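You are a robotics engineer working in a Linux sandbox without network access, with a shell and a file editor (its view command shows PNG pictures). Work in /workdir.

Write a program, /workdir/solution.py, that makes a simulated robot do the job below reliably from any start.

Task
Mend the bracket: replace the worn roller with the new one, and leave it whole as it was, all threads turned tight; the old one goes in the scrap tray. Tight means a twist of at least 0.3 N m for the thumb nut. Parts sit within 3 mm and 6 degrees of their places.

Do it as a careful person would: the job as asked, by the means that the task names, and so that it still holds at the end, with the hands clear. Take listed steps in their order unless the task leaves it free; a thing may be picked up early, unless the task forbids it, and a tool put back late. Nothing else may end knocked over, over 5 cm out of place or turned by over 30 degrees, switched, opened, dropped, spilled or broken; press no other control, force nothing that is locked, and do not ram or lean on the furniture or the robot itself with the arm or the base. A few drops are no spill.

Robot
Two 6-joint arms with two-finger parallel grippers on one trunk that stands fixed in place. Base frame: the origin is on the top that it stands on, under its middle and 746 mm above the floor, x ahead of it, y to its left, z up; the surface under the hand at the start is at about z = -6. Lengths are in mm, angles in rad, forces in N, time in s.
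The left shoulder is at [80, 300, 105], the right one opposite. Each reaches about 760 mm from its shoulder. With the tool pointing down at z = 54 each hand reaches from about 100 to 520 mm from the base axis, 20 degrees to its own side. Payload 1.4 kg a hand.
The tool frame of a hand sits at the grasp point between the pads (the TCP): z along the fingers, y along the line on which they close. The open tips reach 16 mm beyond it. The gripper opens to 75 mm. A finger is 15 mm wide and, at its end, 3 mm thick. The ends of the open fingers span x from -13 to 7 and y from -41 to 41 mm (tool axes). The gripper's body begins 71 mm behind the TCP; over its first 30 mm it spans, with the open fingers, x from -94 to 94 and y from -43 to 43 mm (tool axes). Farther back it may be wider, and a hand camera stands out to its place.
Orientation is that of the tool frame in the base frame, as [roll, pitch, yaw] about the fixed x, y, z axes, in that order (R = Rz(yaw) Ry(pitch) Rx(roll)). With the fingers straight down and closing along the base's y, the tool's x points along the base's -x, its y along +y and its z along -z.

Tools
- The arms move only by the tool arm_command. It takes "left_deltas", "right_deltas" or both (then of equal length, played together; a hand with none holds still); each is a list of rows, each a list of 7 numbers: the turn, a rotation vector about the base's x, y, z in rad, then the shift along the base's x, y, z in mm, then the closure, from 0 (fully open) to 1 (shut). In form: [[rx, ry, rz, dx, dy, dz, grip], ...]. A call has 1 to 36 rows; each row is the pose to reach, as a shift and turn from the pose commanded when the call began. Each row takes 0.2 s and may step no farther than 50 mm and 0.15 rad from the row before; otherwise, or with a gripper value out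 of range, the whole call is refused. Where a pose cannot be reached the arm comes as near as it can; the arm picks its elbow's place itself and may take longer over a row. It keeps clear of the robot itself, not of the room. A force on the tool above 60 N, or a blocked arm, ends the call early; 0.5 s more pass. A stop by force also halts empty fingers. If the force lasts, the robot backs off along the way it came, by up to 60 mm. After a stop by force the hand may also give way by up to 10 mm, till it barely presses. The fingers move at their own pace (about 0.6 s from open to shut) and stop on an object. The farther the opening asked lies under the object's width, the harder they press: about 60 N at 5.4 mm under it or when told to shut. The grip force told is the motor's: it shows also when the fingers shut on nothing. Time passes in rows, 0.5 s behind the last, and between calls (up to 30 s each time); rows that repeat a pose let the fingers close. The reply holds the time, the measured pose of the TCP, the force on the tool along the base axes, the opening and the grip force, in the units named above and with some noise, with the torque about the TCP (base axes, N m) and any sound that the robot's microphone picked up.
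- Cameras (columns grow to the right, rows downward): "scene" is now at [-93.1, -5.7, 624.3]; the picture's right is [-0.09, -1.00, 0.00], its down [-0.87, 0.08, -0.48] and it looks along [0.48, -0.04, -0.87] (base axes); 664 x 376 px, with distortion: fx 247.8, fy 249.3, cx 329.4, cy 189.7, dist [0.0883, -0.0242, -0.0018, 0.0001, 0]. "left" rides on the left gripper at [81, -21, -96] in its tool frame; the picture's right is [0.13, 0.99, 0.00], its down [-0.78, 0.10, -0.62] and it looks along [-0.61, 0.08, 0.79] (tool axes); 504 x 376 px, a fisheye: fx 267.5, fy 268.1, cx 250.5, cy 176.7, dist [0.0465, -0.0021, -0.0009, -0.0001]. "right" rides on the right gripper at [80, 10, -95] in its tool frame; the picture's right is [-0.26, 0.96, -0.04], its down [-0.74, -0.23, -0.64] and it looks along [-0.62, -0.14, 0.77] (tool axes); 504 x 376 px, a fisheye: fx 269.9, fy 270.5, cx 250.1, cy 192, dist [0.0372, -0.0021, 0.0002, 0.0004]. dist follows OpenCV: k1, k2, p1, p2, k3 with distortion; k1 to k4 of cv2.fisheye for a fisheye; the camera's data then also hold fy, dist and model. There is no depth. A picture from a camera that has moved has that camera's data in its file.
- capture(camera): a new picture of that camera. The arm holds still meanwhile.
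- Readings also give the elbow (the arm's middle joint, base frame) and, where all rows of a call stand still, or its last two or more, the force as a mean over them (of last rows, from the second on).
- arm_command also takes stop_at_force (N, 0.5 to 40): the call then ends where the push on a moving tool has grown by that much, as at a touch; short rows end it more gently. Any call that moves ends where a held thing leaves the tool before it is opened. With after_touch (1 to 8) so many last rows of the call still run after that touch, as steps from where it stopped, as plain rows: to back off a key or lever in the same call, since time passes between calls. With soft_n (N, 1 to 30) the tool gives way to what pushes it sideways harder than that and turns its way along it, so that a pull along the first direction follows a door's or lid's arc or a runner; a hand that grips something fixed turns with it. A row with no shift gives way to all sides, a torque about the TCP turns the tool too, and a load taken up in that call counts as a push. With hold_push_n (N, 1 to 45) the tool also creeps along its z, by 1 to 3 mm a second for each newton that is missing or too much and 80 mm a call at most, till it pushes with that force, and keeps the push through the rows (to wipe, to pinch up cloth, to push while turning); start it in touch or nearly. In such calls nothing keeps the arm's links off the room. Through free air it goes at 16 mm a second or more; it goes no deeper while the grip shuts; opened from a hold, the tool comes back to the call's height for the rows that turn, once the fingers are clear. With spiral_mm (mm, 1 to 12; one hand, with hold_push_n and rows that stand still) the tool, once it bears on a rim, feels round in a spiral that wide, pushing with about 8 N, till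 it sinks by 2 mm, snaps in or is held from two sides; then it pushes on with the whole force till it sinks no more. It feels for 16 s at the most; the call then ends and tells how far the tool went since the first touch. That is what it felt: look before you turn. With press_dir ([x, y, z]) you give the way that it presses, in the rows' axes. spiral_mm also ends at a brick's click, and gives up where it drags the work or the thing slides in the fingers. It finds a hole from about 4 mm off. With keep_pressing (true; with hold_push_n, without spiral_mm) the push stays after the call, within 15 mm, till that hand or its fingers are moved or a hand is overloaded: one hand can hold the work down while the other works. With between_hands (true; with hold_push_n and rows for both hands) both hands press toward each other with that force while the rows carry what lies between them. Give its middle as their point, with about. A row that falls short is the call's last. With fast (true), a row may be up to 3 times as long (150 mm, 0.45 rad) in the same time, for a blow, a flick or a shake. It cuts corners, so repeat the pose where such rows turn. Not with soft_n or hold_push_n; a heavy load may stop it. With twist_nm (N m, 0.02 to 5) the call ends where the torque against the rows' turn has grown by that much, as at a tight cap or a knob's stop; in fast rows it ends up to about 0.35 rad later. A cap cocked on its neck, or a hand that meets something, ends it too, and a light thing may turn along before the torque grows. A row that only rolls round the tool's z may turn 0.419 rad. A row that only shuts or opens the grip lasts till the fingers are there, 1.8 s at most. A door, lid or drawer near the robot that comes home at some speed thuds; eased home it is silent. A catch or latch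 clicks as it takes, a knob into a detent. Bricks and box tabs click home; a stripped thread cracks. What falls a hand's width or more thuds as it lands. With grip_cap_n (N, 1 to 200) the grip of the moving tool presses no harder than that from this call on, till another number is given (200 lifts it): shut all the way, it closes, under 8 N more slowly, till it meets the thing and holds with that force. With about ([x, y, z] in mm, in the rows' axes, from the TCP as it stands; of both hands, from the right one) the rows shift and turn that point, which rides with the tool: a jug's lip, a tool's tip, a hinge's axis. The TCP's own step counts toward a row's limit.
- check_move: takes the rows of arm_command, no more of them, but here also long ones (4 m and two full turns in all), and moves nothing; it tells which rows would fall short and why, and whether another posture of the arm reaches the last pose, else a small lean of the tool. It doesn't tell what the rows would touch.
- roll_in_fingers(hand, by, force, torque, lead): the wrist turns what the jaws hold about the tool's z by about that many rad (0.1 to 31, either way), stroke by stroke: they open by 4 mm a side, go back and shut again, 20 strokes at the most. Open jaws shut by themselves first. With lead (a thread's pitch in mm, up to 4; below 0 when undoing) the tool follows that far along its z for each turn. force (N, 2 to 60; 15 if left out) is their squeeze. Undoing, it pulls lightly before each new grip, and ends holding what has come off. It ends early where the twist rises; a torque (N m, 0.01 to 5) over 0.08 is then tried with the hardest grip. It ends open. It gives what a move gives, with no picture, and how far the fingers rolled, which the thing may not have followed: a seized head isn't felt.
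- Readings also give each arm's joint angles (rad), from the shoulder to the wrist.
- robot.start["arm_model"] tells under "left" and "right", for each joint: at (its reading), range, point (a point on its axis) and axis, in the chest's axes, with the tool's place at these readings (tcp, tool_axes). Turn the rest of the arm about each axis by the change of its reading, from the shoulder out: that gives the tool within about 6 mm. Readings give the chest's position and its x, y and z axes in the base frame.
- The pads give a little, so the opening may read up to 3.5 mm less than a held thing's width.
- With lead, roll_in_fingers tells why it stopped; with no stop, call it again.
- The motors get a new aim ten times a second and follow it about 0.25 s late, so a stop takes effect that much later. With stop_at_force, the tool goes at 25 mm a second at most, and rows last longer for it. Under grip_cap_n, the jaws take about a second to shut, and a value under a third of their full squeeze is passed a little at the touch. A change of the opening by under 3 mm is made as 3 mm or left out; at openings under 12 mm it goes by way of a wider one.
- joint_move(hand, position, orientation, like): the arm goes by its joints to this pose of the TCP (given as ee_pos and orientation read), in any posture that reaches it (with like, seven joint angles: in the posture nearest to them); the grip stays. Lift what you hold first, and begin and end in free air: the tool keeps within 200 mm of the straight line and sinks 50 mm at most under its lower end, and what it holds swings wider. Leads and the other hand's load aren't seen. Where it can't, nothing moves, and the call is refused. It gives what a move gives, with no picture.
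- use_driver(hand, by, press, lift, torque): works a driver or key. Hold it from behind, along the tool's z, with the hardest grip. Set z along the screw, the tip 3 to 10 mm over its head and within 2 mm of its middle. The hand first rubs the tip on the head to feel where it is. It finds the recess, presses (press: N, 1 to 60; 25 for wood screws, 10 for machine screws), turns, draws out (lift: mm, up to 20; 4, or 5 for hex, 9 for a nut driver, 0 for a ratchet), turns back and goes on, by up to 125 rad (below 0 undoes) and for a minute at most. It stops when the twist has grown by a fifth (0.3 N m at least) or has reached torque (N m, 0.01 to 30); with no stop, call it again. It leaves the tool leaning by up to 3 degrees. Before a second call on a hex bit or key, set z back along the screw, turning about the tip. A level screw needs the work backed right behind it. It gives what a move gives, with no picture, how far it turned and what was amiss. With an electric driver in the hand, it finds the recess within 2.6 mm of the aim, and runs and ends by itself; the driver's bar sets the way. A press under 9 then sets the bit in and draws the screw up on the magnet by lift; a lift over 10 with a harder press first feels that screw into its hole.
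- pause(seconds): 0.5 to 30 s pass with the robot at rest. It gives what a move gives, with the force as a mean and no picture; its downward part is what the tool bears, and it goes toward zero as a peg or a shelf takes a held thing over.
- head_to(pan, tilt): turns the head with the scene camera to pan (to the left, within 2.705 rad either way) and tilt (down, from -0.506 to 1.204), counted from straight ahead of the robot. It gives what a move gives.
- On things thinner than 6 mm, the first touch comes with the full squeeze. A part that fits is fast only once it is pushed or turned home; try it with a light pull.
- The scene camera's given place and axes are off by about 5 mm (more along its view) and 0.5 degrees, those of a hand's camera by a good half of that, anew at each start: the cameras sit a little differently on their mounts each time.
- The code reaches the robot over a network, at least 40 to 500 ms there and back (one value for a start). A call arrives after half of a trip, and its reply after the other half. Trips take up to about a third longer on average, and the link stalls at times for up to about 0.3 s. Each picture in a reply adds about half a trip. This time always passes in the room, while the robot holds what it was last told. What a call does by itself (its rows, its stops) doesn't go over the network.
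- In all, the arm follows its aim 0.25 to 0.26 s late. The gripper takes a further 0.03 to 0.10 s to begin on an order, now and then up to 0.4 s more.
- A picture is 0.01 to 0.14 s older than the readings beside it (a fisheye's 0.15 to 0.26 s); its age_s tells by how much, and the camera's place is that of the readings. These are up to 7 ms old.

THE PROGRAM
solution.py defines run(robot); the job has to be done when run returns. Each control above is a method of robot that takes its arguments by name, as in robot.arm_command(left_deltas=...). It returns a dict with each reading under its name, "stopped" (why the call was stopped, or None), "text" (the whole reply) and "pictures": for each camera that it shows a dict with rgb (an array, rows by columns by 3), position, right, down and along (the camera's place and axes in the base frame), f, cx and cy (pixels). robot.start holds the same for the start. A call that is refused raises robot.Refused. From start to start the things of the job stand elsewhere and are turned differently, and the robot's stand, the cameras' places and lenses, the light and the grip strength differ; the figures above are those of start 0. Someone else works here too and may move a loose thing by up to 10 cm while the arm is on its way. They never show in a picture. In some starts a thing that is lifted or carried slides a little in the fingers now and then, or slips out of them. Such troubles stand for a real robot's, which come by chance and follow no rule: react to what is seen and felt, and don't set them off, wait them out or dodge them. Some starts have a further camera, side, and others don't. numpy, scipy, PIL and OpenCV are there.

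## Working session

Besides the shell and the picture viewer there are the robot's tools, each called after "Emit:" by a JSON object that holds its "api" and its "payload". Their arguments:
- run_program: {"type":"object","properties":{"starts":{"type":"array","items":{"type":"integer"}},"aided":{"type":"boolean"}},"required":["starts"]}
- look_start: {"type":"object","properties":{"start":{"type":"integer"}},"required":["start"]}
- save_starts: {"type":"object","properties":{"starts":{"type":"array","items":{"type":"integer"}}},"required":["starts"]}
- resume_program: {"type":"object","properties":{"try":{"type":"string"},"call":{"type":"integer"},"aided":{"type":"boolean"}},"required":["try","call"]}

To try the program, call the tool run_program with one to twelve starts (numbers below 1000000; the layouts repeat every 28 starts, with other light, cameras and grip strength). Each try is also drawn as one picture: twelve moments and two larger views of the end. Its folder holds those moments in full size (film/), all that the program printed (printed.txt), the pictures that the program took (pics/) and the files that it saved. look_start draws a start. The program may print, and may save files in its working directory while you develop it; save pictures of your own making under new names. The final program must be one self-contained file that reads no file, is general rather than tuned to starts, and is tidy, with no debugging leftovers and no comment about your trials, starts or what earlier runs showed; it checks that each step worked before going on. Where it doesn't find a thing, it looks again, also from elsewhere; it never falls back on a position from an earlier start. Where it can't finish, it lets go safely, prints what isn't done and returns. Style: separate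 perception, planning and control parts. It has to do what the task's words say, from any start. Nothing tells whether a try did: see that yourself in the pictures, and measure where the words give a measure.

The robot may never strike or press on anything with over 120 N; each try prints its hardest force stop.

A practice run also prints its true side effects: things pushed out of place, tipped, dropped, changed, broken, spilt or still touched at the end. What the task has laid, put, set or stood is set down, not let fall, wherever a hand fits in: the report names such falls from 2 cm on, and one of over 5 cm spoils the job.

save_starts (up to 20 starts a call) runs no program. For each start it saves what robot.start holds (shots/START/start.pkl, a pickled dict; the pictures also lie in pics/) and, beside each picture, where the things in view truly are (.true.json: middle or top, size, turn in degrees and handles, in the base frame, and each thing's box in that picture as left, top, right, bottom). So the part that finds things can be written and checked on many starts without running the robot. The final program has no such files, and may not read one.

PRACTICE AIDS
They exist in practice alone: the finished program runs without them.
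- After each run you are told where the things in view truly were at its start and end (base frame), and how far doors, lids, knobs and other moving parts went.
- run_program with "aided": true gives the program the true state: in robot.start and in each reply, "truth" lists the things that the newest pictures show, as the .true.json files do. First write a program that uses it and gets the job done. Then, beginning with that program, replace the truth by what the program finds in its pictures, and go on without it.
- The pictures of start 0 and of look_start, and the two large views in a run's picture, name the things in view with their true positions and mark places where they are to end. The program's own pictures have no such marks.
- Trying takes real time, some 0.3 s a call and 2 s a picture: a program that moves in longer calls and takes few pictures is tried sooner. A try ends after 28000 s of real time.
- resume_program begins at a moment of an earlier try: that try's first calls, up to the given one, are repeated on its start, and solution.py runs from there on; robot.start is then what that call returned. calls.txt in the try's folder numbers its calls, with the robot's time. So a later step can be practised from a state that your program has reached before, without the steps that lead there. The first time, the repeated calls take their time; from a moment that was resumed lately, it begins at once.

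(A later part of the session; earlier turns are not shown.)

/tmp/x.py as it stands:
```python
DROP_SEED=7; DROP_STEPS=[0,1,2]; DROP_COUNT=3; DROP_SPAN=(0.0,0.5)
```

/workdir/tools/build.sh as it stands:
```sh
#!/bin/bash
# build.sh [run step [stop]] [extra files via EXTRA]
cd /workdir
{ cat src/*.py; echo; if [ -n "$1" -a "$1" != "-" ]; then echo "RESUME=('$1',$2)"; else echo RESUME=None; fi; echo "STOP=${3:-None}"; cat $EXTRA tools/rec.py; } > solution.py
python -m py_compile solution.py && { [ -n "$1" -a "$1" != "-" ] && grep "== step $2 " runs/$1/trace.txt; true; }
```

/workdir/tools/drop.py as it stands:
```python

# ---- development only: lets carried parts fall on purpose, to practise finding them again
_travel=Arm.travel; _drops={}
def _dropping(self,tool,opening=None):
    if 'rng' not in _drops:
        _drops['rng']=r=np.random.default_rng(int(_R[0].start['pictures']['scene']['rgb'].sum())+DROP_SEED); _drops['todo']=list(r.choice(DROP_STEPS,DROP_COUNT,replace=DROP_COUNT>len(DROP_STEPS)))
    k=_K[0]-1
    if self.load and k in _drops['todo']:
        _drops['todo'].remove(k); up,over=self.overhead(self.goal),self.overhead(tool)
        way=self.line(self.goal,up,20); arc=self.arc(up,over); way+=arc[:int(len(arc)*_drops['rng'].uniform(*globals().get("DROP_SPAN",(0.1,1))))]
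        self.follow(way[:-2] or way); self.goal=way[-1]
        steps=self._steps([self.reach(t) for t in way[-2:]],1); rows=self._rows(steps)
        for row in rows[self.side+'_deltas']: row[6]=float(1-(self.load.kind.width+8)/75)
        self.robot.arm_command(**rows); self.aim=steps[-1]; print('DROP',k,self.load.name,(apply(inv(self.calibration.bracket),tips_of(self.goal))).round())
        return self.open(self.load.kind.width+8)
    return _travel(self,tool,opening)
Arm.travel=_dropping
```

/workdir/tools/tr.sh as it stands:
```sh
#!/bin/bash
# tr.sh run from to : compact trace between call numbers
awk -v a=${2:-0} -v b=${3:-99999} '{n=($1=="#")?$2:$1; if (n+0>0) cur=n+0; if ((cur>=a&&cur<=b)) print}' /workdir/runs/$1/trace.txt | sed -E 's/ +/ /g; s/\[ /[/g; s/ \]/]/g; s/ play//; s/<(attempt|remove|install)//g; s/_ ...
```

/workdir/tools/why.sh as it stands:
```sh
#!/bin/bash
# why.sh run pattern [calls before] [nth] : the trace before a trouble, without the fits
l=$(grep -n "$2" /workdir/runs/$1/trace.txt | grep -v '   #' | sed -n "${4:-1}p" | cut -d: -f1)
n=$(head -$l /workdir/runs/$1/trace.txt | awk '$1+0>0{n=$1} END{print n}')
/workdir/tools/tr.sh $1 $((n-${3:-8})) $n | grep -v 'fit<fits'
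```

```bash
cd /workdir; echo 'DROP_SEED=9; DROP_STEPS=list(range(3,18)); DROP_COUNT=3; DROP_SPAN=(0.0,1.0)' > /tmp/x.py; EXTRA="/tmp/x.py tools/drop.py" tools/build.sh; grep -n 'STOP=\|RESUME=' solution.py; rm -rf /tmp/src_049; cp -r src /tmp/src_049
```

```text
2472:RESUME=None
2473:STOP=None
```

Emit:
{"api": "run_program", "payload": {"starts": [270,271,272,273,274,275,276,277,278,279,280,281]}}

```text
start 270: the program ran to its end; ended at 1812 s after 833 calls; force stops 0; side effects: none; picture: runs/049_start270/film.png
truly, at the start (base frame, mm): bracket plate middle [391.0, -235.0, 50.0], turned -61.0 degrees; new roller middle [692.0, -365.0, 8.0], turned -135.0 degrees; roller middle [437.0, -317.0, 32.0], turned -61.0 degrees; nylon spacer middle [344.0, -152.0, 58.0], turned -61.0 degrees; axle brace middle [391.0, -235.0, 74.0], turned -61.0 degrees; idler arm middle [365.0, -189.0, 92.0], turned -61.0 degrees; damping bush middle [344.0, -152.0, 87.0], turned -61.0 degrees; damping bush middle [437.0, -317.0, 87.0], turned -61.0 degrees; retaining ring middle [344.0, -152.0, 48.0], turned -61.0 degrees; retaining ring middle [437.0, -317.0, 48.0], turned -61.0 degrees; thumb nut middle [344.0, -152.0, 102.0], turned 57.0 degrees; thumb nut middle [437.0, -317.0, 103.0], turned -137.0 degrees; worn roller middle [344.0, -152.0, 32.0], turned -61.0 degrees; scrap top [235.0, 182.0, 0.0], turned -36.0 degrees; scrap tray middle [235.0, 182.0, 10.0], turned -36.0 degrees; leaflet middle [541.0, 32.0, 133.0], turned -33.0 degrees
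truly, at the end (base frame, mm): bracket plate middle [392.0, -233.0, 50.0], turned -61.0 degrees; new roller middle [692.0, -365.0, 8.0], turned -135.0 degrees; roller middle [438.0, -316.0, 32.0], turned -61.0 degrees; nylon spacer middle [329.0, -226.0, 22.0], turned -134.0 degrees; nylon spacer middle [438.0, -316.0, 58.0], turned -62.0 degrees; axle brace middle [313.0, -461.0, 5.0], turned 161.0 degrees; idler arm middle [248.0, -376.0, 13.0], turned 173.0 degrees; damping bush middle [253.0, -317.0, 0.0], turned -82.0 degrees; damping bush middle [336.0, -413.0, 0.0], turned 42.0 degrees; retaining ring middle [277.0, -246.0, 0.0], turned -75.0 degrees; retaining ring middle [438.0, -316.0, 48.0], turned -61.0 degrees; thumb nut middle [302.0, -306.0, 6.0], turned -38.0 degrees; thumb nut middle [335.0, -355.0, 6.0], turned 135.0 degrees; worn roller middle [244.0, 179.0, 12.0], turned 37.0 degrees; scrap top [235.0, 182.0, 0.0], turned -36.0 degrees; scrap tray middle [235.0, 182.0, 10.0], turned -36.0 degrees
t hand): the arm was blocked; the commanded pose is now the measured one
While trying to gather fallen parts: the left arm was stopped in row 14 (left hand): the arm was blocked; the commanded pose is now the measured one
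While trying to gather fallen parts: the left arm was stopped in row 26 (left hand): the arm was blocked; the commanded pose is now the measured one
While trying to gather fallen parts: the left arm was stopped in row 18 (left hand): the arm was blocked (forearm on something outside); the commanded pose is now the measured one
While trying to gather fallen parts: the left arm was stopped in row 26 (left hand): the arm was blocked; the commanded pose is now the measured one
Not done: gather fallen parts; fit the new roller; fit the retaining ring; fit the spacer; fit the axle brace; fit the idler arm; fit the bush; fit the bush; fit the thumb nut; fit the thumb nut; take
['== step 13 take the hands clear call 831 t 1805.1 size 0.998']
real 2846 cpu 456

start 271: the program ran to its end; ended at 2752 s after 1611 calls; force stops 0; side effects: none; picture: runs/049_start271/film.png
truly, at the start (base frame, mm): bracket plate middle [320.0, -123.0, 48.0], turned -80.0 degrees; new roller middle [404.0, -357.0, 8.0], turned -69.0 degrees; roller middle [336.0, -211.0, 31.0], turned -80.0 degrees; axle brace middle [320.0, -123.0, 71.0], turned -80.0 degrees; idler arm middle [311.0, -74.0, 88.0], turned -80.0 degrees; damping bush middle [304.0, -34.0, 83.0], turned -80.0 degrees; damping bush middle [336.0, -211.0, 83.0], turned -80.0 degrees; retaining ring middle [304.0, -34.0, 46.0], turned -80.0 degrees; retaining ring middle [336.0, -211.0, 46.0], turned -80.0 degrees; thumb nut middle [304.0, -34.0, 97.0], turned -80.0 degrees; thumb nut middle [336.0, -211.0, 97.0], turned -80.0 degrees; worn roller middle [304.0, -34.0, 31.0], turned -80.0 degrees; scrap top [483.0, 239.0, 1.0], turned -99.0 degrees; scrap tray middle [483.0, 239.0, 10.0], turned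 -99.0 degrees; leaflet middle [662.0, -284.0, 126.0], turned -84.0 degrees
truly, at the end (base frame, mm): bracket plate middle [320.0, -123.0, 48.0], turned -80.0 degrees; new roller middle [304.0, -34.0, 31.0], turned -15.0 degrees; roller middle [336.0, -211.0, 31.0], turned -80.0 degrees; nylon spacer middle [304.0, -35.0, 56.0], turned -73.0 degrees; nylon spacer middle [336.0, -210.0, 56.0], turned -80.0 degrees; axle brace middle [320.0, -122.0, 71.0], turned -79.0 degrees; idler arm middle [311.0, -74.0, 88.0], turned -79.0 degrees; damping bush middle [303.0, -34.0, 83.0], turned -77.0 degrees; damping bush middle [336.0, -210.0, 83.0], turned 49.0 degrees; retaining ring middle [304.0, -34.0, 46.0], turned -27.0 degrees; retaining ring middle [336.0, -211.0, 46.0], turned -80.0 degrees; thumb nut middle [298.0, -333.0, 6.0], turned -22.0 degrees; thumb nut middle [251.0, -392.0, 6.0], turned -3.0 degrees; worn roller middle [489.0, 238.0, 12.0], turned 1.0 degrees; scrap top [483.0, 239.0, 1.0], turned -99.0 degrees; scrap tray middle [483.0, 239.0, 10.0], turned -99.0 degrees
fingers
DROP 7 retaining ring [  3. -48. 141.]
While trying to take off the retaining ring: the retaining ring slipped out of the fingers
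While trying to scrap the worn roller: the worn roller didn't stay where it was put
While trying to fit the axle brace: the axle brace slipped out of the fingers
While trying to fit the bush: the bush slipped out of the fingers
While trying to fit the bush: the bush isn't on its seat
While trying to fit the bush: the bush isn't on its seat
While trying to fit the bush: the bush can't be found
While trying to fit the bush: the bush slipped out of the fingers
While trying to fit the bush: the bush can't be found
While trying to fit the bush: the bush is out of reach
While trying to fit the bush: the bush is out of reach
While trying to fit the bush: the bush can't be found
Not done: fit the bush; fit the thumb nut; fit the thumb nut; take the hands clear
['== step 20 take the hands clear call 1610 t 2745.5 size 0.94']
real 3504 cpu 468

start 272: the program ran to its end; ended at 1112 s after 728 calls; force stops 0; side effects: none; picture: runs/049_start272/film.png
truly, at the start (base frame, mm): bracket plate middle [416.0, -154.0, 50.0], turned -109.0 degrees; new roller middle [493.0, -460.0, 10.0], turned 112.0 degrees; roller middle [388.0, -237.0, 33.0], turned -109.0 degrees; axle brace middle [416.0, -154.0, 72.0], turned -109.0 degrees; idler arm middle [432.0, -108.0, 89.0], turned -109.0 degrees; damping bush middle [444.0, -70.0, 85.0], turned -109.0 degrees; damping bush middle [388.0, -237.0, 85.0], turned -109.0 degrees; retaining ring middle [444.0, -70.0, 48.0], turned -109.0 degrees; retaining ring middle [388.0, -237.0, 48.0], turned -109.0 degrees; thumb nut middle [444.0, -70.0, 98.0], turned -109.0 degrees; thumb nut middle [388.0, -237.0, 100.0], turned 154.0 degrees; worn roller middle [444.0, -70.0, 33.0], turned -109.0 degrees; scrap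 top [519.0, 198.0, 3.0], turned -82.0 degrees; scrap tray middle [519.0, 198.0, 14.0], turned -82.0 degrees; leaflet middle [679.0, -181.0, 136.0], turned -90.0 degrees
truly, at the end (base frame, mm): bracket plate middle [418.0, -157.0, 50.0], turned -107.0 degrees; new roller middle [444.0, -72.0, 33.0], turned 162.0 degrees; roller middle [392.0, -242.0, 33.0], turned -107.0 degrees; nylon spacer middle [289.0, -243.0, 5.0], turned 8.0 degrees; nylon spacer middle [392.0, -242.0, 57.0], turned -107.0 degrees; axle brace middle [322.0, -436.0, 8.0], turned -150.0 degrees; idler arm middle [254.0, -390.0, 15.0], turned -130.0 degrees; damping bush middle [252.0, -315.0, 3.0], turned -145.0 degrees; damping bush middle [324.0, -375.0, 3.0], turned -133.0 degrees; retaining ring middle [304.0, -201.0, 12.0], turned -178.0 degrees; retaining ring middle [393.0, -242.0, 48.0], turned -107.0 degrees; thumb nut middle [300.0, -304.0, 8.0], turned -87.0 degrees; thumb nut middle [348.0, -328.0, 8.0], turned -117.0 degrees; worn roller middle [524.0, 199.0, 15.0], turned 46.0 degrees; scrap top [519.0, 198.0, 3.0], turned -82.0 degrees; scrap tray middle [519.0, 198.0, 14.0], turned -82.0 degrees
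no free place for the retaining ring
Not done: fit the retaining ring; fit the spacer; fit the axle brace; fit the idler arm; fit the bush; fit the bush; fit the thumb nut; fit the thumb nut; take the hands clear
While trying to lay aside what is held: there is no free place for the retaining ring
While trying to lay aside what is held: there is no free place for the retaining ring
While trying to lay aside what is held: there is no free place for the retaining ring
While trying to lay aside what is held: there is no free place for the retaining ring
While trying to lay aside what is held: there is no free place for the retaining ring
While trying to lay aside what is held: there is no free place for the retaining ring
While trying to lay aside what is held: there is no free place for the retaining ring
While trying to lay aside what is held: there is no free place for the retaining ring
['== step 15 take the hands clear call 726 t 1106.2 size 0.933']
real 2661 cpu 417

start 273: the program ran to its end; ended at 1826 s after 1151 calls; force stops 0; side effects: none; picture: runs/049_start273/film.png
truly, at the start (base frame, mm): bracket plate middle [375.0, -153.0, 49.0], turned -121.0 degrees; new roller middle [144.0, -389.0, 8.0], turned 128.0 degrees; roller middle [329.0, -230.0, 31.0], turned -121.0 degrees; axle brace middle [375.0, -153.0, 71.0], turned -121.0 degrees; idler arm middle [400.0, -111.0, 88.0], turned -121.0 degrees; damping bush middle [420.0, -76.0, 83.0], turned -121.0 degrees; damping bush middle [329.0, -230.0, 84.0], turned -121.0 degrees; retaining ring middle [420.0, -76.0, 47.0], turned -121.0 degrees; retaining ring middle [329.0, -230.0, 47.0], turned -121.0 degrees; thumb nut middle [420.0, -76.0, 97.0], turned -121.0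 degrees; thumb nut middle [329.0, -230.0, 99.0], turned 6.0 degrees; worn roller middle [420.0, -76.0, 31.0], turned -121.0 degrees; scrap top [497.0, 273.0, 1.0], turned -84.0 degrees; scrap tray middle [497.0, 273.0, 11.0], turned -84.0 degrees; leaflet middle [641.0, -82.0, 129.0], turned -101.0 degrees; drum belt box middle [538.0, -596.0, 26.0], turned -142.0 degrees
truly, at the end (base frame, mm): bracket plate middle [375.0, -152.0, 49.0], turned -121.0 degrees; new roller middle [420.0, -75.0, 31.0], turned 103.0 degrees; roller middle [330.0, -229.0, 31.0], turned -121.0 degrees; nylon spacer middle [330.0, -229.0, 56.0], turned -120.0 degrees; axle brace middle [375.0, -153.0, 71.0], turned -121.0 degrees; idler arm middle [401.0, -111.0, 88.0], turned -120.0 degrees; damping bush middle [421.0, -76.0, 83.0], turned -152.0 degrees; damping bush middle [331.0, -230.0, 83.0], turned -61.0 degrees; retaining ring middle [421.0, -75.0, 47.0], turned -118.0 degrees; retaining ring middle [330.0, -229.0, 47.0], turned -121.0 degrees; thumb nut middle [421.0, -75.0, 97.0], turned -109.0 degrees; thumb nut middle [330.0, -230.0, 97.0], turned 168.0 degrees; worn roller middle [506.0, 275.0, 12.0], turned 0.0 degrees; scrap top [494.0, 273.0, 1.0], turned -84.0 degrees; scrap tray middle [494.0, 273.0, 11.0], turned -84.0 degrees; drum belt box middle [538.0, -596.0, 26.0], turned -142.0 degrees
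DROP 7 retaining ring [ 39. -52. 137.]
While trying to take off the retaining ring: the retaining ring slipped out of the fingers
DROP 14 bush [126.  32. 133.]
While trying to fit the bush: the bush slipped out of the fingers
DROP 16 thumb nut [ 86.  12. 139.]
While trying to fit the thumb nut: the thumb nut slipped out of the fingers
The roller is replaced and both thumb nuts are tight.
['== step 18 take the hands clear call 1149 t 1820.7 size 0.94']
real 3490 cpu 147

start 274: the program ran to its end; ended at 2166 s after 1251 calls; force stops 0; side effects: none; picture: runs/049_start274/film.png
truly, at the start (base frame, mm): bracket plate middle [339.0, -129.0, 47.0], turned -44.0 degrees; new roller middle [684.0, -276.0, 5.0], turned 130.0 degrees; roller middle [407.0, -194.0, 29.0], turned -44.0 degrees; nylon spacer middle [407.0, -194.0, 55.0], turned -44.0 degrees; axle brace middle [339.0, -129.0, 71.0], turned -44.0 degrees; idler arm middle [302.0, -93.0, 89.0], turned -44.0 degrees; damping bush middle [407.0, -194.0, 84.0], turned -44.0 degrees; retaining ring middle [407.0, -194.0, 45.0], turned -44.0 degrees; thumb nut middle [272.0, -64.0, 99.0], turned 61.0 degrees; thumb nut middle [407.0, -194.0, 99.0], turned -44.0 degrees; worn roller middle [272.0, -64.0, 29.0], turned -44.0 degrees; scrap top [285.0, 239.0, -3.0], turned -58.0 degrees; scrap tray middle [285.0, 239.0, 7.0], turned -58.0 degrees; leaflet middle [571.0, 16.0, 131.0], turned -59.0 degrees
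truly, at the end (base frame, mm): bracket plate middle [339.0, -129.0, 47.0], turned -44.0 degrees; new roller middle [272.0, -64.0, 29.0], turned -175.0 degrees; roller middle [407.0, -195.0, 29.0], turned -44.0 degrees; nylon spacer middle [271.0, -64.0, 55.0], turned -65.0 degrees; nylon spacer middle [407.0, -195.0, 55.0], turned -44.0 degrees; axle brace middle [340.0, -130.0, 71.0], turned -44.0 degrees; idler arm middle [303.0, -94.0, 89.0], turned -44.0 degrees; damping bush middle [272.0, -64.0, 84.0], turned -31.0 degrees; damping bush middle [406.0, -195.0, 84.0], turned -141.0 degrees; retaining ring middle [272.0, -64.0, 45.0], turned -28.0 degrees; retaining ring middle [407.0, -195.0, 45.0], turned -44.0 degrees; thumb nut middle [272.0, -64.0, 98.0], turned -59.0 degrees; thumb nut middle [407.0, -195.0, 99.0], turned -42.0 degrees; worn roller middle [291.0, 240.0, 9.0], turned 48.0 degrees; scrap top [285.0, 239.0, -3.0], turned -58.0 degrees; scrap tray middle [285.0, 239.0, 7.0], turned -58.0 degrees
DROP 3 bush [140. -83. 134.]
While trying to take off the bush: the bush slipped out of the fingers
DROP 10 retaining ring [  26. -148.  133.]
While trying to fit the retaining ring: the retaining ring slipped out of the fingers
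DROP 14 bush [109. -22. 134.]
While trying to fit the bush: the bush slipped out of the fingers
While trying to fit the bush: the bush slipped out of the fingers
While trying to fit the bush: the bush caught on its post
While trying to fit the thumb nut: the thumb nut slipped out of the fingers
The roller is replaced and both thumb nuts are tight.
['== step 18 take the hands clear call 1250 t 2161.8 size 0.98']
real 4271 cpu 123

start 275: the program ran to its end; ended at 3018 s after 1808 calls; force stops 0; side effects: none; picture: runs/049_start275/film.png
truly, at the start (base frame, mm): bracket plate middle [415.0, 70.0, 50.0], turned -110.0 degrees; new roller middle [554.0, -207.0, 9.0], turned -25.0 degrees; roller middle [382.0, -16.0, 32.0], turned -110.0 degrees; nylon spacer middle [447.0, 157.0, 58.0], turned -110.0 degrees; nylon spacer middle [382.0, -16.0, 58.0], turned -110.0 degrees; axle brace middle [415.0, 70.0, 73.0], turned -110.0 degrees; idler arm middle [432.0, 118.0, 90.0], turned -110.0 degrees; damping bush middle [447.0, 157.0, 86.0], turned -110.0 degrees; damping bush middle [382.0, -16.0, 86.0], turned -110.0 degrees; retaining ring middle [447.0, 157.0, 48.0], turned -110.0 degrees; retaining ring middle [382.0, -16.0, 48.0], turned -110.0 degrees; thumb nut middle [447.0, 157.0, 100.0], turned -110.0 degrees; thumb nut middle [382.0, -16.0, 103.0], turned -73.0 degrees; worn roller middle [447.0, 157.0, 32.0], turned -110.0 degrees; scrap top [426.0, 345.0, 1.0], turned -80.0 degrees; scrap tray middle [426.0, 345.0, 11.0], turned -80.0 degrees
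truly, at the end (base frame, mm): bracket plate middle [417.0, 68.0, 50.0], turned -110.0 degrees; new roller middle [448.0, 155.0, 32.0], turned 82.0 degrees; roller middle [385.0, -18.0, 32.0], turned -110.0 degrees; nylon spacer middle [448.0, 155.0, 58.0], turned -109.0 degrees; nylon spacer middle [385.0, -18.0, 58.0], turned -110.0 degrees; axle brace middle [417.0, 68.0, 73.0], turned -110.0 degrees; idler arm middle [434.0, 115.0, 90.0], turned -110.0 degrees; damping bush middle [448.0, 156.0, 86.0], turned -124.0 degrees; damping bush middle [385.0, -18.0, 86.0], turned -120.0 degrees; retaining ring middle [448.0, 155.0, 48.0], turned -110.0 degrees; retaining ring middle [386.0, -19.0, 48.0], turned -110.0 degrees; thumb nut middle [448.0, 155.0, 100.0], turned -100.0 degrees; thumb nut middle [386.0, -19.0, 100.0], turned -150.0 degrees; worn roller middle [432.0, 348.0, 13.0], turned -84.0 degrees; scrap top [426.0, 346.0, 1.0], turned -81.0 degrees; scrap tray middle [426.0, 346.0, 11.0], turned -81.0 degrees
  132.]
While trying to take off the idler arm: the idler arm slipped out of the fingers
While trying to fit the new roller: the new roller slipped out of the fingers
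DROP 11 spacer [-86. -44. 134.]
While trying to fit the spacer: the spacer slipped out of the fingers
DROP 13 idler arm [-109.  -91.  133.]
While trying to fit the idler arm: the idler arm slipped out of the fingers
While trying to fit the idler arm: the fingers missed the idler arm
While trying to fit the idler arm: the fingers missed the idler arm
While trying to fit the thumb nut: the thumb nut is out of reach
While trying to fit the thumb nut: the thumb nut is out of reach
While trying to fit the thumb nut: the thumb nut is out of reach
While trying to fit the thumb nut: the thumb nut is out of reach
While trying to fit the thumb nut: the fingers missed the thumb nut
The roller is replaced and both thumb nuts are tight.
['== step 18 take the hands clear call 1807 t 3014.4 size 0.96']
real 5079 cpu 453

start 276: the program ran to its end; ended at 2048 s after 1021 calls; force stops 0; side effects: none; picture: runs/049_start276/film.png
truly, at the start (base frame, mm): bracket plate middle [359.0, -154.0, 47.0], turned -78.0 degrees; new roller middle [264.0, -501.0, 5.0], turned -161.0 degrees; roller middle [378.0, -246.0, 29.0], turned -78.0 degrees; axle brace middle [359.0, -154.0, 70.0], turned -78.0 degrees; idler arm middle [348.0, -105.0, 88.0], turned -78.0 degrees; damping bush middle [340.0, -63.0, 83.0], turned -78.0 degrees; damping bush middle [378.0, -246.0, 83.0], turned -78.0 degrees; retaining ring middle [340.0, -63.0, 45.0], turned -78.0 degrees; retaining ring middle [378.0, -246.0, 45.0], turned -78.0 degrees; thumb nut middle [340.0, -63.0, 99.0], turned 111.0 degrees; thumb nut middle [378.0, -246.0, 99.0], turned 170.0 degrees; worn roller middle [340.0, -63.0, 29.0], turned -78.0 degrees; scrap top [541.0, 185.0, -3.0], turned -106.0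 degrees; scrap tray middle [541.0, 185.0, 7.0], turned -106.0 degrees; leaflet middle [638.0, -336.0, 120.0], turned -108.0 degrees
truly, at the end (base frame, mm): bracket plate middle [359.0, -154.0, 47.0], turned -78.0 degrees; new roller middle [340.0, -63.0, 29.0], turned 49.0 degrees; roller middle [378.0, -245.0, 29.0], turned -78.0 degrees; nylon spacer middle [340.0, -62.0, 55.0], turned -133.0 degrees; nylon spacer middle [378.0, -245.0, 55.0], turned -78.0 degrees; axle brace middle [359.0, -154.0, 70.0], turned -78.0 degrees; idler arm middle [348.0, -105.0, 88.0], turned -79.0 degrees; damping bush middle [340.0, -63.0, 83.0], turned -16.0 degrees; damping bush middle [378.0, -246.0, 83.0], turned -58.0 degrees; retaining ring middle [340.0, -63.0, 45.0], turned -19.0 degrees; retaining ring middle [378.0, -245.0, 45.0], turned -78.0 degrees; thumb nut middle [340.0, -63.0, 97.0], turned -169.0 degrees; thumb nut middle [378.0, -245.0, 97.0], turned 12.0 degrees; worn roller middle [551.0, 185.0, 9.0], turned 59.0 degrees; scrap top [541.0, 185.0, -3.0], turned -106.0 degrees; scrap tray middle [541.0, 185.0, 7.0], turned -106.0 degrees
DROP 9 new roller [150. -43. 143.]
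While trying to fit the new roller: the new roller slipped out of the fingers
DROP 12 axle brace [ 327. -202.  131.]
While trying to fit the axle brace: the axle brace slipped out of the fingers
DROP 17 thumb nut [ 148. -108.  139.]
While trying to fit the thumb nut: the thumb nut slipped out of the fingers
The roller is replaced and both thumb nuts are tight.
['== step 18 take the hands clear call 1020 t 2042.5 size 0.98']
real 3480 cpu 93

start 277: the program ran to its end; ended at 2091 s after 1212 calls; force stops 0; side effects: none; picture: runs/049_start277/film.png
truly, at the start (base frame, mm): bracket plate middle [276.0, -200.0, 45.0], turned -79.0 degrees; new roller middle [384.0, -472.0, 4.0], turned 36.0 degrees; roller middle [294.0, -289.0, 27.0], turned -79.0 degrees; axle brace middle [276.0, -200.0, 67.0], turned -79.0 degrees; idler arm middle [267.0, -151.0, 85.0], turned -79.0 degrees; damping bush middle [259.0, -111.0, 80.0], turned -79.0 degrees; damping bush middle [294.0, -289.0, 80.0], turned -79.0 degrees; retaining ring middle [259.0, -111.0, 43.0], turned -79.0 degrees; retaining ring middle [294.0, -289.0, 43.0], turned -79.0 degrees; thumb nut middle [259.0, -111.0, 94.0], turned -79.0 degrees; thumb nut middle [294.0, -289.0, 95.0], turned -133.0 degrees; worn roller middle [259.0, -111.0, 27.0], turned -79.0 degrees; scrap top [532.0, 156.0, -3.0], turned -114.0 degrees; scrap tray middle [532.0, 156.0, 7.0], turned -114.0 degrees; leaflet middle [666.0, -280.0, 119.0], turned -98.0 degrees
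truly, at the end (base frame, mm): bracket plate middle [276.0, -200.0, 45.0], turned -79.0 degrees; new roller middle [259.0, -111.0, 27.0], turned 109.0 degrees; roller middle [293.0, -289.0, 27.0], turned -79.0 degrees; nylon spacer middle [259.0, -111.0, 52.0], turned -67.0 degrees; axle brace middle [276.0, -200.0, 67.0], turned -79.0 degrees; idler arm middle [265.0, -152.0, 85.0], turned -83.0 degrees; damping bush middle [260.0, -111.0, 80.0], turned -78.0 degrees; damping bush middle [294.0, -289.0, 80.0], turned -90.0 degrees; retaining ring middle [259.0, -111.0, 43.0], turned -91.0 degrees; retaining ring middle [294.0, -289.0, 43.0], turned -79.0 degrees; thumb nut middle [259.0, -111.0, 97.0], turned 75.0 degrees; thumb nut middle [294.0, -289.0, 94.0], turned -79.0 degrees; worn roller middle [537.0, 150.0, 8.0], turned 19.0 degrees; scrap top [532.0, 156.0, -3.0], turned -114.0 degrees; scrap tray middle [532.0, 156.0, 7.0], turned -114.0 degrees; leaflet middle [666.0, -280.0, 119.0], turned -98.0 degrees
DROP 14 bush [226. -79. 132.]
While trying to fit the bush: the bush slipped out of the fingers
DROP 15 bush [-48.  25. 132.]
While trying to fit the bush: the bush slipped out of the fingers
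DROP 17 thumb nut [120. -72. 155.]
While trying to fit the thumb nut: the thumb nut slipped out of the fingers
While trying to fit the thumb nut: the bracket isn't where it was
While trying to fit the thumb nut: the bracket isn't where it was
While trying to fit the thumb nut: the bracket isn't where it was
While trying to fit the thumb nut: the bracket isn't where it was
While trying to fit the thumb nut: the bracket isn't where it was
While trying to fit the thumb nut: the bracket isn't where it was
While trying to fit the thumb nut: the bracket isn't where it was
Not done: fit the thumb nut; take the hands clear
['== step 22 take the hands clear call 1212 t 2091.2 size 0.95']
real 3845 cpu 149

start 278: the program ran to its end; ended at 925 s after 546 calls; force stops 0; side effects: none; picture: runs/049_start278/film.png
truly, at the start (base frame, mm): bracket plate middle [378.0, -213.0, 44.0], turned -73.0 degrees; new roller middle [457.0, -506.0, 2.0], turned 71.0 degrees; roller middle [406.0, -303.0, 26.0], turned -73.0 degrees; nylon spacer middle [351.0, -123.0, 52.0], turned -73.0 degrees; axle brace middle [378.0, -213.0, 67.0], turned -73.0 degrees; idler arm middle [363.0, -164.0, 85.0], turned -73.0 degrees; damping bush middle [351.0, -123.0, 81.0], turned -73.0 degrees; damping bush middle [406.0, -303.0, 81.0], turned -73.0 degrees; retaining ring middle [351.0, -123.0, 42.0], turned -73.0 degrees; retaining ring middle [406.0, -303.0, 42.0], turned -73.0 degrees; thumb nut middle [351.0, -123.0, 97.0], turned -113.0 degrees; thumb nut middle [406.0, -303.0, 95.0], turned 30.0 degrees; worn roller middle [351.0, -123.0, 26.0], turned -73.0 degrees; scrap top [430.0, 245.0, -6.0], turned -80.0 degrees; scrap tray middle [430.0, 245.0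, 4.0], turned -80.0 degrees; leaflet middle [597.0, -112.0, 119.0], turned -90.0 degrees
truly, at the end (base frame, mm): bracket plate middle [379.0, -213.0, 44.0], turned -73.0 degrees; new roller middle [457.0, -506.0, 2.0], turned 71.0 degrees; roller middle [407.0, -303.0, 26.0], turned -74.0 degrees; nylon spacer middle [283.0, -269.0, -4.0], turned -69.0 degrees; nylon spacer middle [406.0, -303.0, 52.0], turned -73.0 degrees; axle brace middle [364.0, -300.0, 15.0], turned -99.0 degrees; idler arm middle [233.0, -403.0, 7.0], turned 147.0 degrees; damping bush middle [259.0, -363.0, -6.0], turned -125.0 degrees; damping bush middle [331.0, -424.0, -6.0], turned -97.0 degrees; retaining ring middle [271.0, -221.0, -6.0], turned 47.0 degrees; retaining ring middle [406.0, -303.0, 42.0], turned -73.0 degrees; thumb nut middle [282.0, -318.0, 0.0], turned 157.0 degrees; thumb nut middle [309.0, -378.0, 0.0], turned 148.0 degrees; worn roller middle [436.0, 245.0, 6.0], turned 41.0 degrees; scrap top [430.0, 245.0, -6.0], turned -80.0 degrees; scrap tray middle [430.0, 245.0, 4.0], turned -80.0 degrees
ut of reach
While trying to take off the axle brace: the axle brace is out of reach
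While trying to take off the axle brace: the axle brace is out of reach
While trying to gather fallen parts: the axle brace is out of reach
While trying to gather fallen parts: the axle brace is out of reach
While trying to gather fallen parts: the axle brace is out of reach
While trying to gather fallen parts: the axle brace is out of reach
While trying to gather fallen parts: the axle brace is out of reach
While trying to gather fallen parts: the axle brace is out of reach
While trying to gather fallen parts: the axle brace is out of reach
While trying to gather fallen parts: the axle brace is out of reach
Not done: gather fallen parts; fit the new roller; fit the retaining ring; fit the spacer; fit the axle brace; fit the idler arm; fit the bush; fit the bush; fit the thumb nut; fit the thumb nut; take
['== step 13 take the hands clear call 546 t 924.6 size 0.9886']
real 1661 cpu 83

start 279: the program ran to its end; ended at 1919 s after 882 calls; force stops 0; side effects: none; picture: runs/049_start279/film.png
truly, at the start (base frame, mm): bracket plate middle [414.0, -67.0, 43.0], turned -58.0 degrees; new roller middle [412.0, -454.0, 2.0], turned 32.0 degrees; roller middle [462.0, -145.0, 25.0], turned -58.0 degrees; nylon spacer middle [366.0, 11.0, 51.0], turned -58.0 degrees; nylon spacer middle [462.0, -145.0, 51.0], turned -58.0 degrees; axle brace middle [414.0, -67.0, 66.0], turned -58.0 degrees; idler arm middle [388.0, -24.0, 84.0], turned -58.0 degrees; damping bush middle [366.0, 11.0, 79.0], turned -58.0 degrees; damping bush middle [462.0, -145.0, 79.0], turned -58.0 degrees; retaining ring middle [366.0, 11.0, 41.0], turned -58.0 degrees; retaining ring middle [462.0, -145.0, 41.0], turned -58.0 degrees; thumb nut middle [366.0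, 11.0, 94.0], turned 139.0 degrees; thumb nut middle [462.0, -145.0, 94.0], turned -148.0 degrees; worn roller middle [366.0, 11.0, 25.0], turned -58.0 degrees; scrap top [467.0, 175.0, -5.0], turned -70.0 degrees; scrap tray middle [467.0, 175.0, 5.0], turned -70.0 degrees
truly, at the end (base frame, mm): bracket plate middle [415.0, -66.0, 43.0], turned -58.0 degrees; new roller middle [412.0, -454.0, 2.0], turned 32.0 degrees; roller middle [464.0, -144.0, 25.0], turned -58.0 degrees; nylon spacer middle [315.0, -47.0, 1.0], turned -4.0 degrees; nylon spacer middle [464.0, -144.0, 51.0], turned -58.0 degrees; axle brace middle [328.0, -416.0, -1.0], turned -146.0 degrees; idler arm middle [265.0, -347.0, 7.0], turned -67.0 degrees; damping bush middle [352.0, -224.0, -5.0], turned -89.0 degrees; damping bush middle [365.0, -332.0, -5.0], turned -108.0 degrees; retaining ring middle [306.0, -248.0, -5.0], turned -18.0 degrees; retaining ring middle [464.0, -144.0, 41.0], turned -58.0 degrees; thumb nut middle [352.0, -283.0, 0.0], turned 153.0 degrees; thumb nut middle [305.0, -309.0, 0.0], turned 97.0 degrees; worn roller middle [475.0, 172.0, 6.0], turned 36.0 degrees; scrap top [467.0, 175.0, -5.0], turned -70.0 degrees; scrap tray middle [467.0, 175.0, 5.0], turned -70.0 degrees
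hile trying to take off the spacer: the spacer is out of reach
While trying to take off the spacer: the spacer is out of reach
While trying to take off the spacer: the spacer can't be found
While trying to gather fallen parts: the spacer is out of reach
While trying to gather fallen parts: the spacer is out of reach
While trying to gather fallen parts: the spacer can't be found
While trying to gather fallen parts: the spacer is out of reach
While trying to gather fallen parts: the spacer is out of reach
While trying to gather fallen parts: the spacer can't be found
While trying to gather fallen parts: the spacer is out of reach
While trying to gather fallen parts: the spacer is out of reach
Not done: gather fallen parts; fit the new roller; fit the retaining ring; fit the spacer; fit the axle brace; fit the idler arm; fit the bush; fit the bush; fit the thumb nut; fit the thumb nut; take
['== step 13 take the hands clear call 882 t 1919.4 size 0.965']
real 3148 cpu 576

start 280: the program ran to its end; ended at 1898 s after 1065 calls; force stops 0; side effects: none; picture: runs/049_start280/film.png
truly, at the start (base frame, mm): bracket plate middle [299.0, -125.0, 46.0], turned -73.0 degrees; new roller middle [335.0, -348.0, 5.0], turned 165.0 degrees; roller middle [325.0, -212.0, 28.0], turned -73.0 degrees; axle brace middle [299.0, -125.0, 68.0], turned -73.0 degrees; idler arm middle [285.0, -78.0, 85.0], turned -73.0 degrees; damping bush middle [273.0, -39.0, 81.0], turned -73.0 degrees; damping bush middle [325.0, -212.0, 81.0], turned -73.0 degrees; retaining ring middle [273.0, -39.0, 44.0], turned -73.0 degrees; retaining ring middle [325.0, -212.0, 44.0], turned -73.0 degrees; thumb nut middle [273.0, -39.0, 95.0], turned 109.0 degrees;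 thumb nut middle [325.0, -212.0, 95.0], turned -145.0 degrees; worn roller middle [273.0, -39.0, 28.0], turned -73.0 degrees; scrap top [465.0, 181.0, -2.0], turned -81.0 degrees; scrap tray middle [465.0, 181.0, 7.0], turned -81.0 degrees; leaflet middle [590.0, -337.0, 127.0], turned -95.0 degrees
truly, at the end (base frame, mm): bracket plate middle [301.0, -125.0, 46.0], turned -73.0 degrees; new roller middle [274.0, -40.0, 28.0], turned -114.0 degrees; roller middle [327.0, -211.0, 28.0], turned -73.0 degrees; nylon spacer middle [273.0, -40.0, 53.0], turned -97.0 degrees; nylon spacer middle [327.0, -211.0, 53.0], turned -73.0 degrees; axle brace middle [301.0, -126.0, 68.0], turned -73.0 degrees; idler arm middle [287.0, -79.0, 85.0], turned -73.0 degrees; damping bush middle [275.0, -39.0, 81.0], turned -72.0 degrees; damping bush middle [327.0, -211.0, 81.0], turned -69.0 degrees; retaining ring middle [274.0, -39.0, 44.0], turned -39.0 degrees; retaining ring middle [328.0, -211.0, 44.0], turned -73.0 degrees; thumb nut middle [274.0, -39.0, 94.0], turned -155.0 degrees; thumb nut middle [328.0, -211.0, 94.0], turned -88.0 degrees; worn roller middle [471.0, 180.0, 9.0], turned 18.0 degrees; scrap top [465.0, 181.0, -2.0], turned -81.0 degrees; scrap tray middle [465.0, 181.0, 7.0], turned -81.0 degrees
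DROP 4 idler arm [198. -75. 133.]
While trying to take off the idler arm: the idler arm slipped out of the fingers
DROP 9 new roller [105.   5. 141.]
While trying to fit the new roller: the new roller slipped out of the fingers
DROP 14 bush [195. -11. 133.]
While trying to fit the bush: the bush slipped out of the fingers
The roller is replaced and both thumb nuts are tight.
['== step 18 take the hands clear call 1064 t 1893.8 size 0.94']
real 4001 cpu 124

start 281: the program ran to its end; ended at 3060 s after 1076 calls; force stops 0; side effects: none; picture: runs/049_start281/film.png
truly, at the start (base frame, mm): bracket plate middle [321.0, -100.0, 49.0], turned -62.0 degrees; new roller middle [439.0, -414.0, 9.0], turned 145.0 degrees; roller middle [362.0, -178.0, 31.0], turned -62.0 degrees; nylon spacer middle [362.0, -178.0, 56.0], turned -62.0 degrees; axle brace middle [321.0, -100.0, 71.0], turned -62.0 degrees; idler arm middle [298.0, -57.0, 87.0], turned -62.0 degrees; damping bush middle [362.0, -178.0, 83.0], turned -62.0 degrees; retaining ring middle [279.0, -21.0, 47.0], turned -62.0 degrees; retaining ring middle [362.0, -178.0, 47.0], turned -62.0 degrees; thumb nut middle [279.0, -21.0, 97.0], turned -62.0 degrees; thumb nut middle [362.0, -178.0, 97.0], turned -62.0 degrees; worn roller middle [279.0, -21.0, 31.0], turned -62.0 degrees; scrap top [508.0, 250.0, 2.0], turned -89.0 degrees; scrap tray middle [508.0, 250.0, 11.0], turned -89.0 degrees; leaflet middle [692.0, -180.0, 139.0], turned -86.0 degrees
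truly, at the end (base frame, mm): bracket plate middle [327.0, -94.0, 49.0], turned -59.0 degrees; new roller middle [282.0, -18.0, 31.0], turned -146.0 degrees; roller middle [372.0, -170.0, 31.0], turned -59.0 degrees; nylon spacer middle [281.0, -18.0, 56.0], turned -75.0 degrees; nylon spacer middle [372.0, -170.0, 56.0], turned -59.0 degrees; axle brace middle [327.0, -93.0, 71.0], turned -59.0 degrees; idler arm middle [248.0, -109.0, 14.0], turned -63.0 degrees; damping bush middle [328.0, -340.0, 2.0], turned -150.0 degrees; damping bush middle [376.0, -280.0, 2.0], turned -80.0 degrees; retaining ring middle [282.0, -18.0, 47.0], turned -10.0 degrees; retaining ring middle [372.0, -170.0, 47.0], turned -59.0 degrees; thumb nut middle [328.0, -292.0, 7.0], turned 160.0 degrees; thumb nut middle [280.0, -315.0, 7.0], turned -147.0 degrees; worn roller middle [513.0, 252.0, 13.0], turned 102.0 degrees; scrap top [508.0, 250.0, 2.0], turned -89.0 degrees; scrap tray middle [508.0, 250.0, 11.0], turned -89.0 degrees
ks on its post
While trying to take off the retaining ring: the retaining ring sticks on its post
DROP 8 worn roller [-155. -117.  142.]
While trying to scrap the worn roller: the worn roller slipped out of the fingers
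DROP 13 idler arm [-13. -55. 133.]
While trying to fit the idler arm: the idler arm slipped out of the fingers
While trying to fit the idler arm: the idler arm is out of reach
While trying to fit the idler arm: the idler arm is out of reach
While trying to fit the idler arm: the idler arm is out of reach
While trying to fit the idler arm: the idler arm is out of reach
While trying to fit the idler arm: the idler arm is out of reach
While trying to fit the idler arm: the idler arm is out of reach
While trying to fit the idler arm: the idler arm is out of reach
Not done: fit the idler arm; fit the bush; fit the bush; fit the thumb nut; fit the thumb nut; take the hands clear
['== step 18 take the hands clear call 1076 t 3059.7 size 0.92']
real 4796 cpu 1434
```

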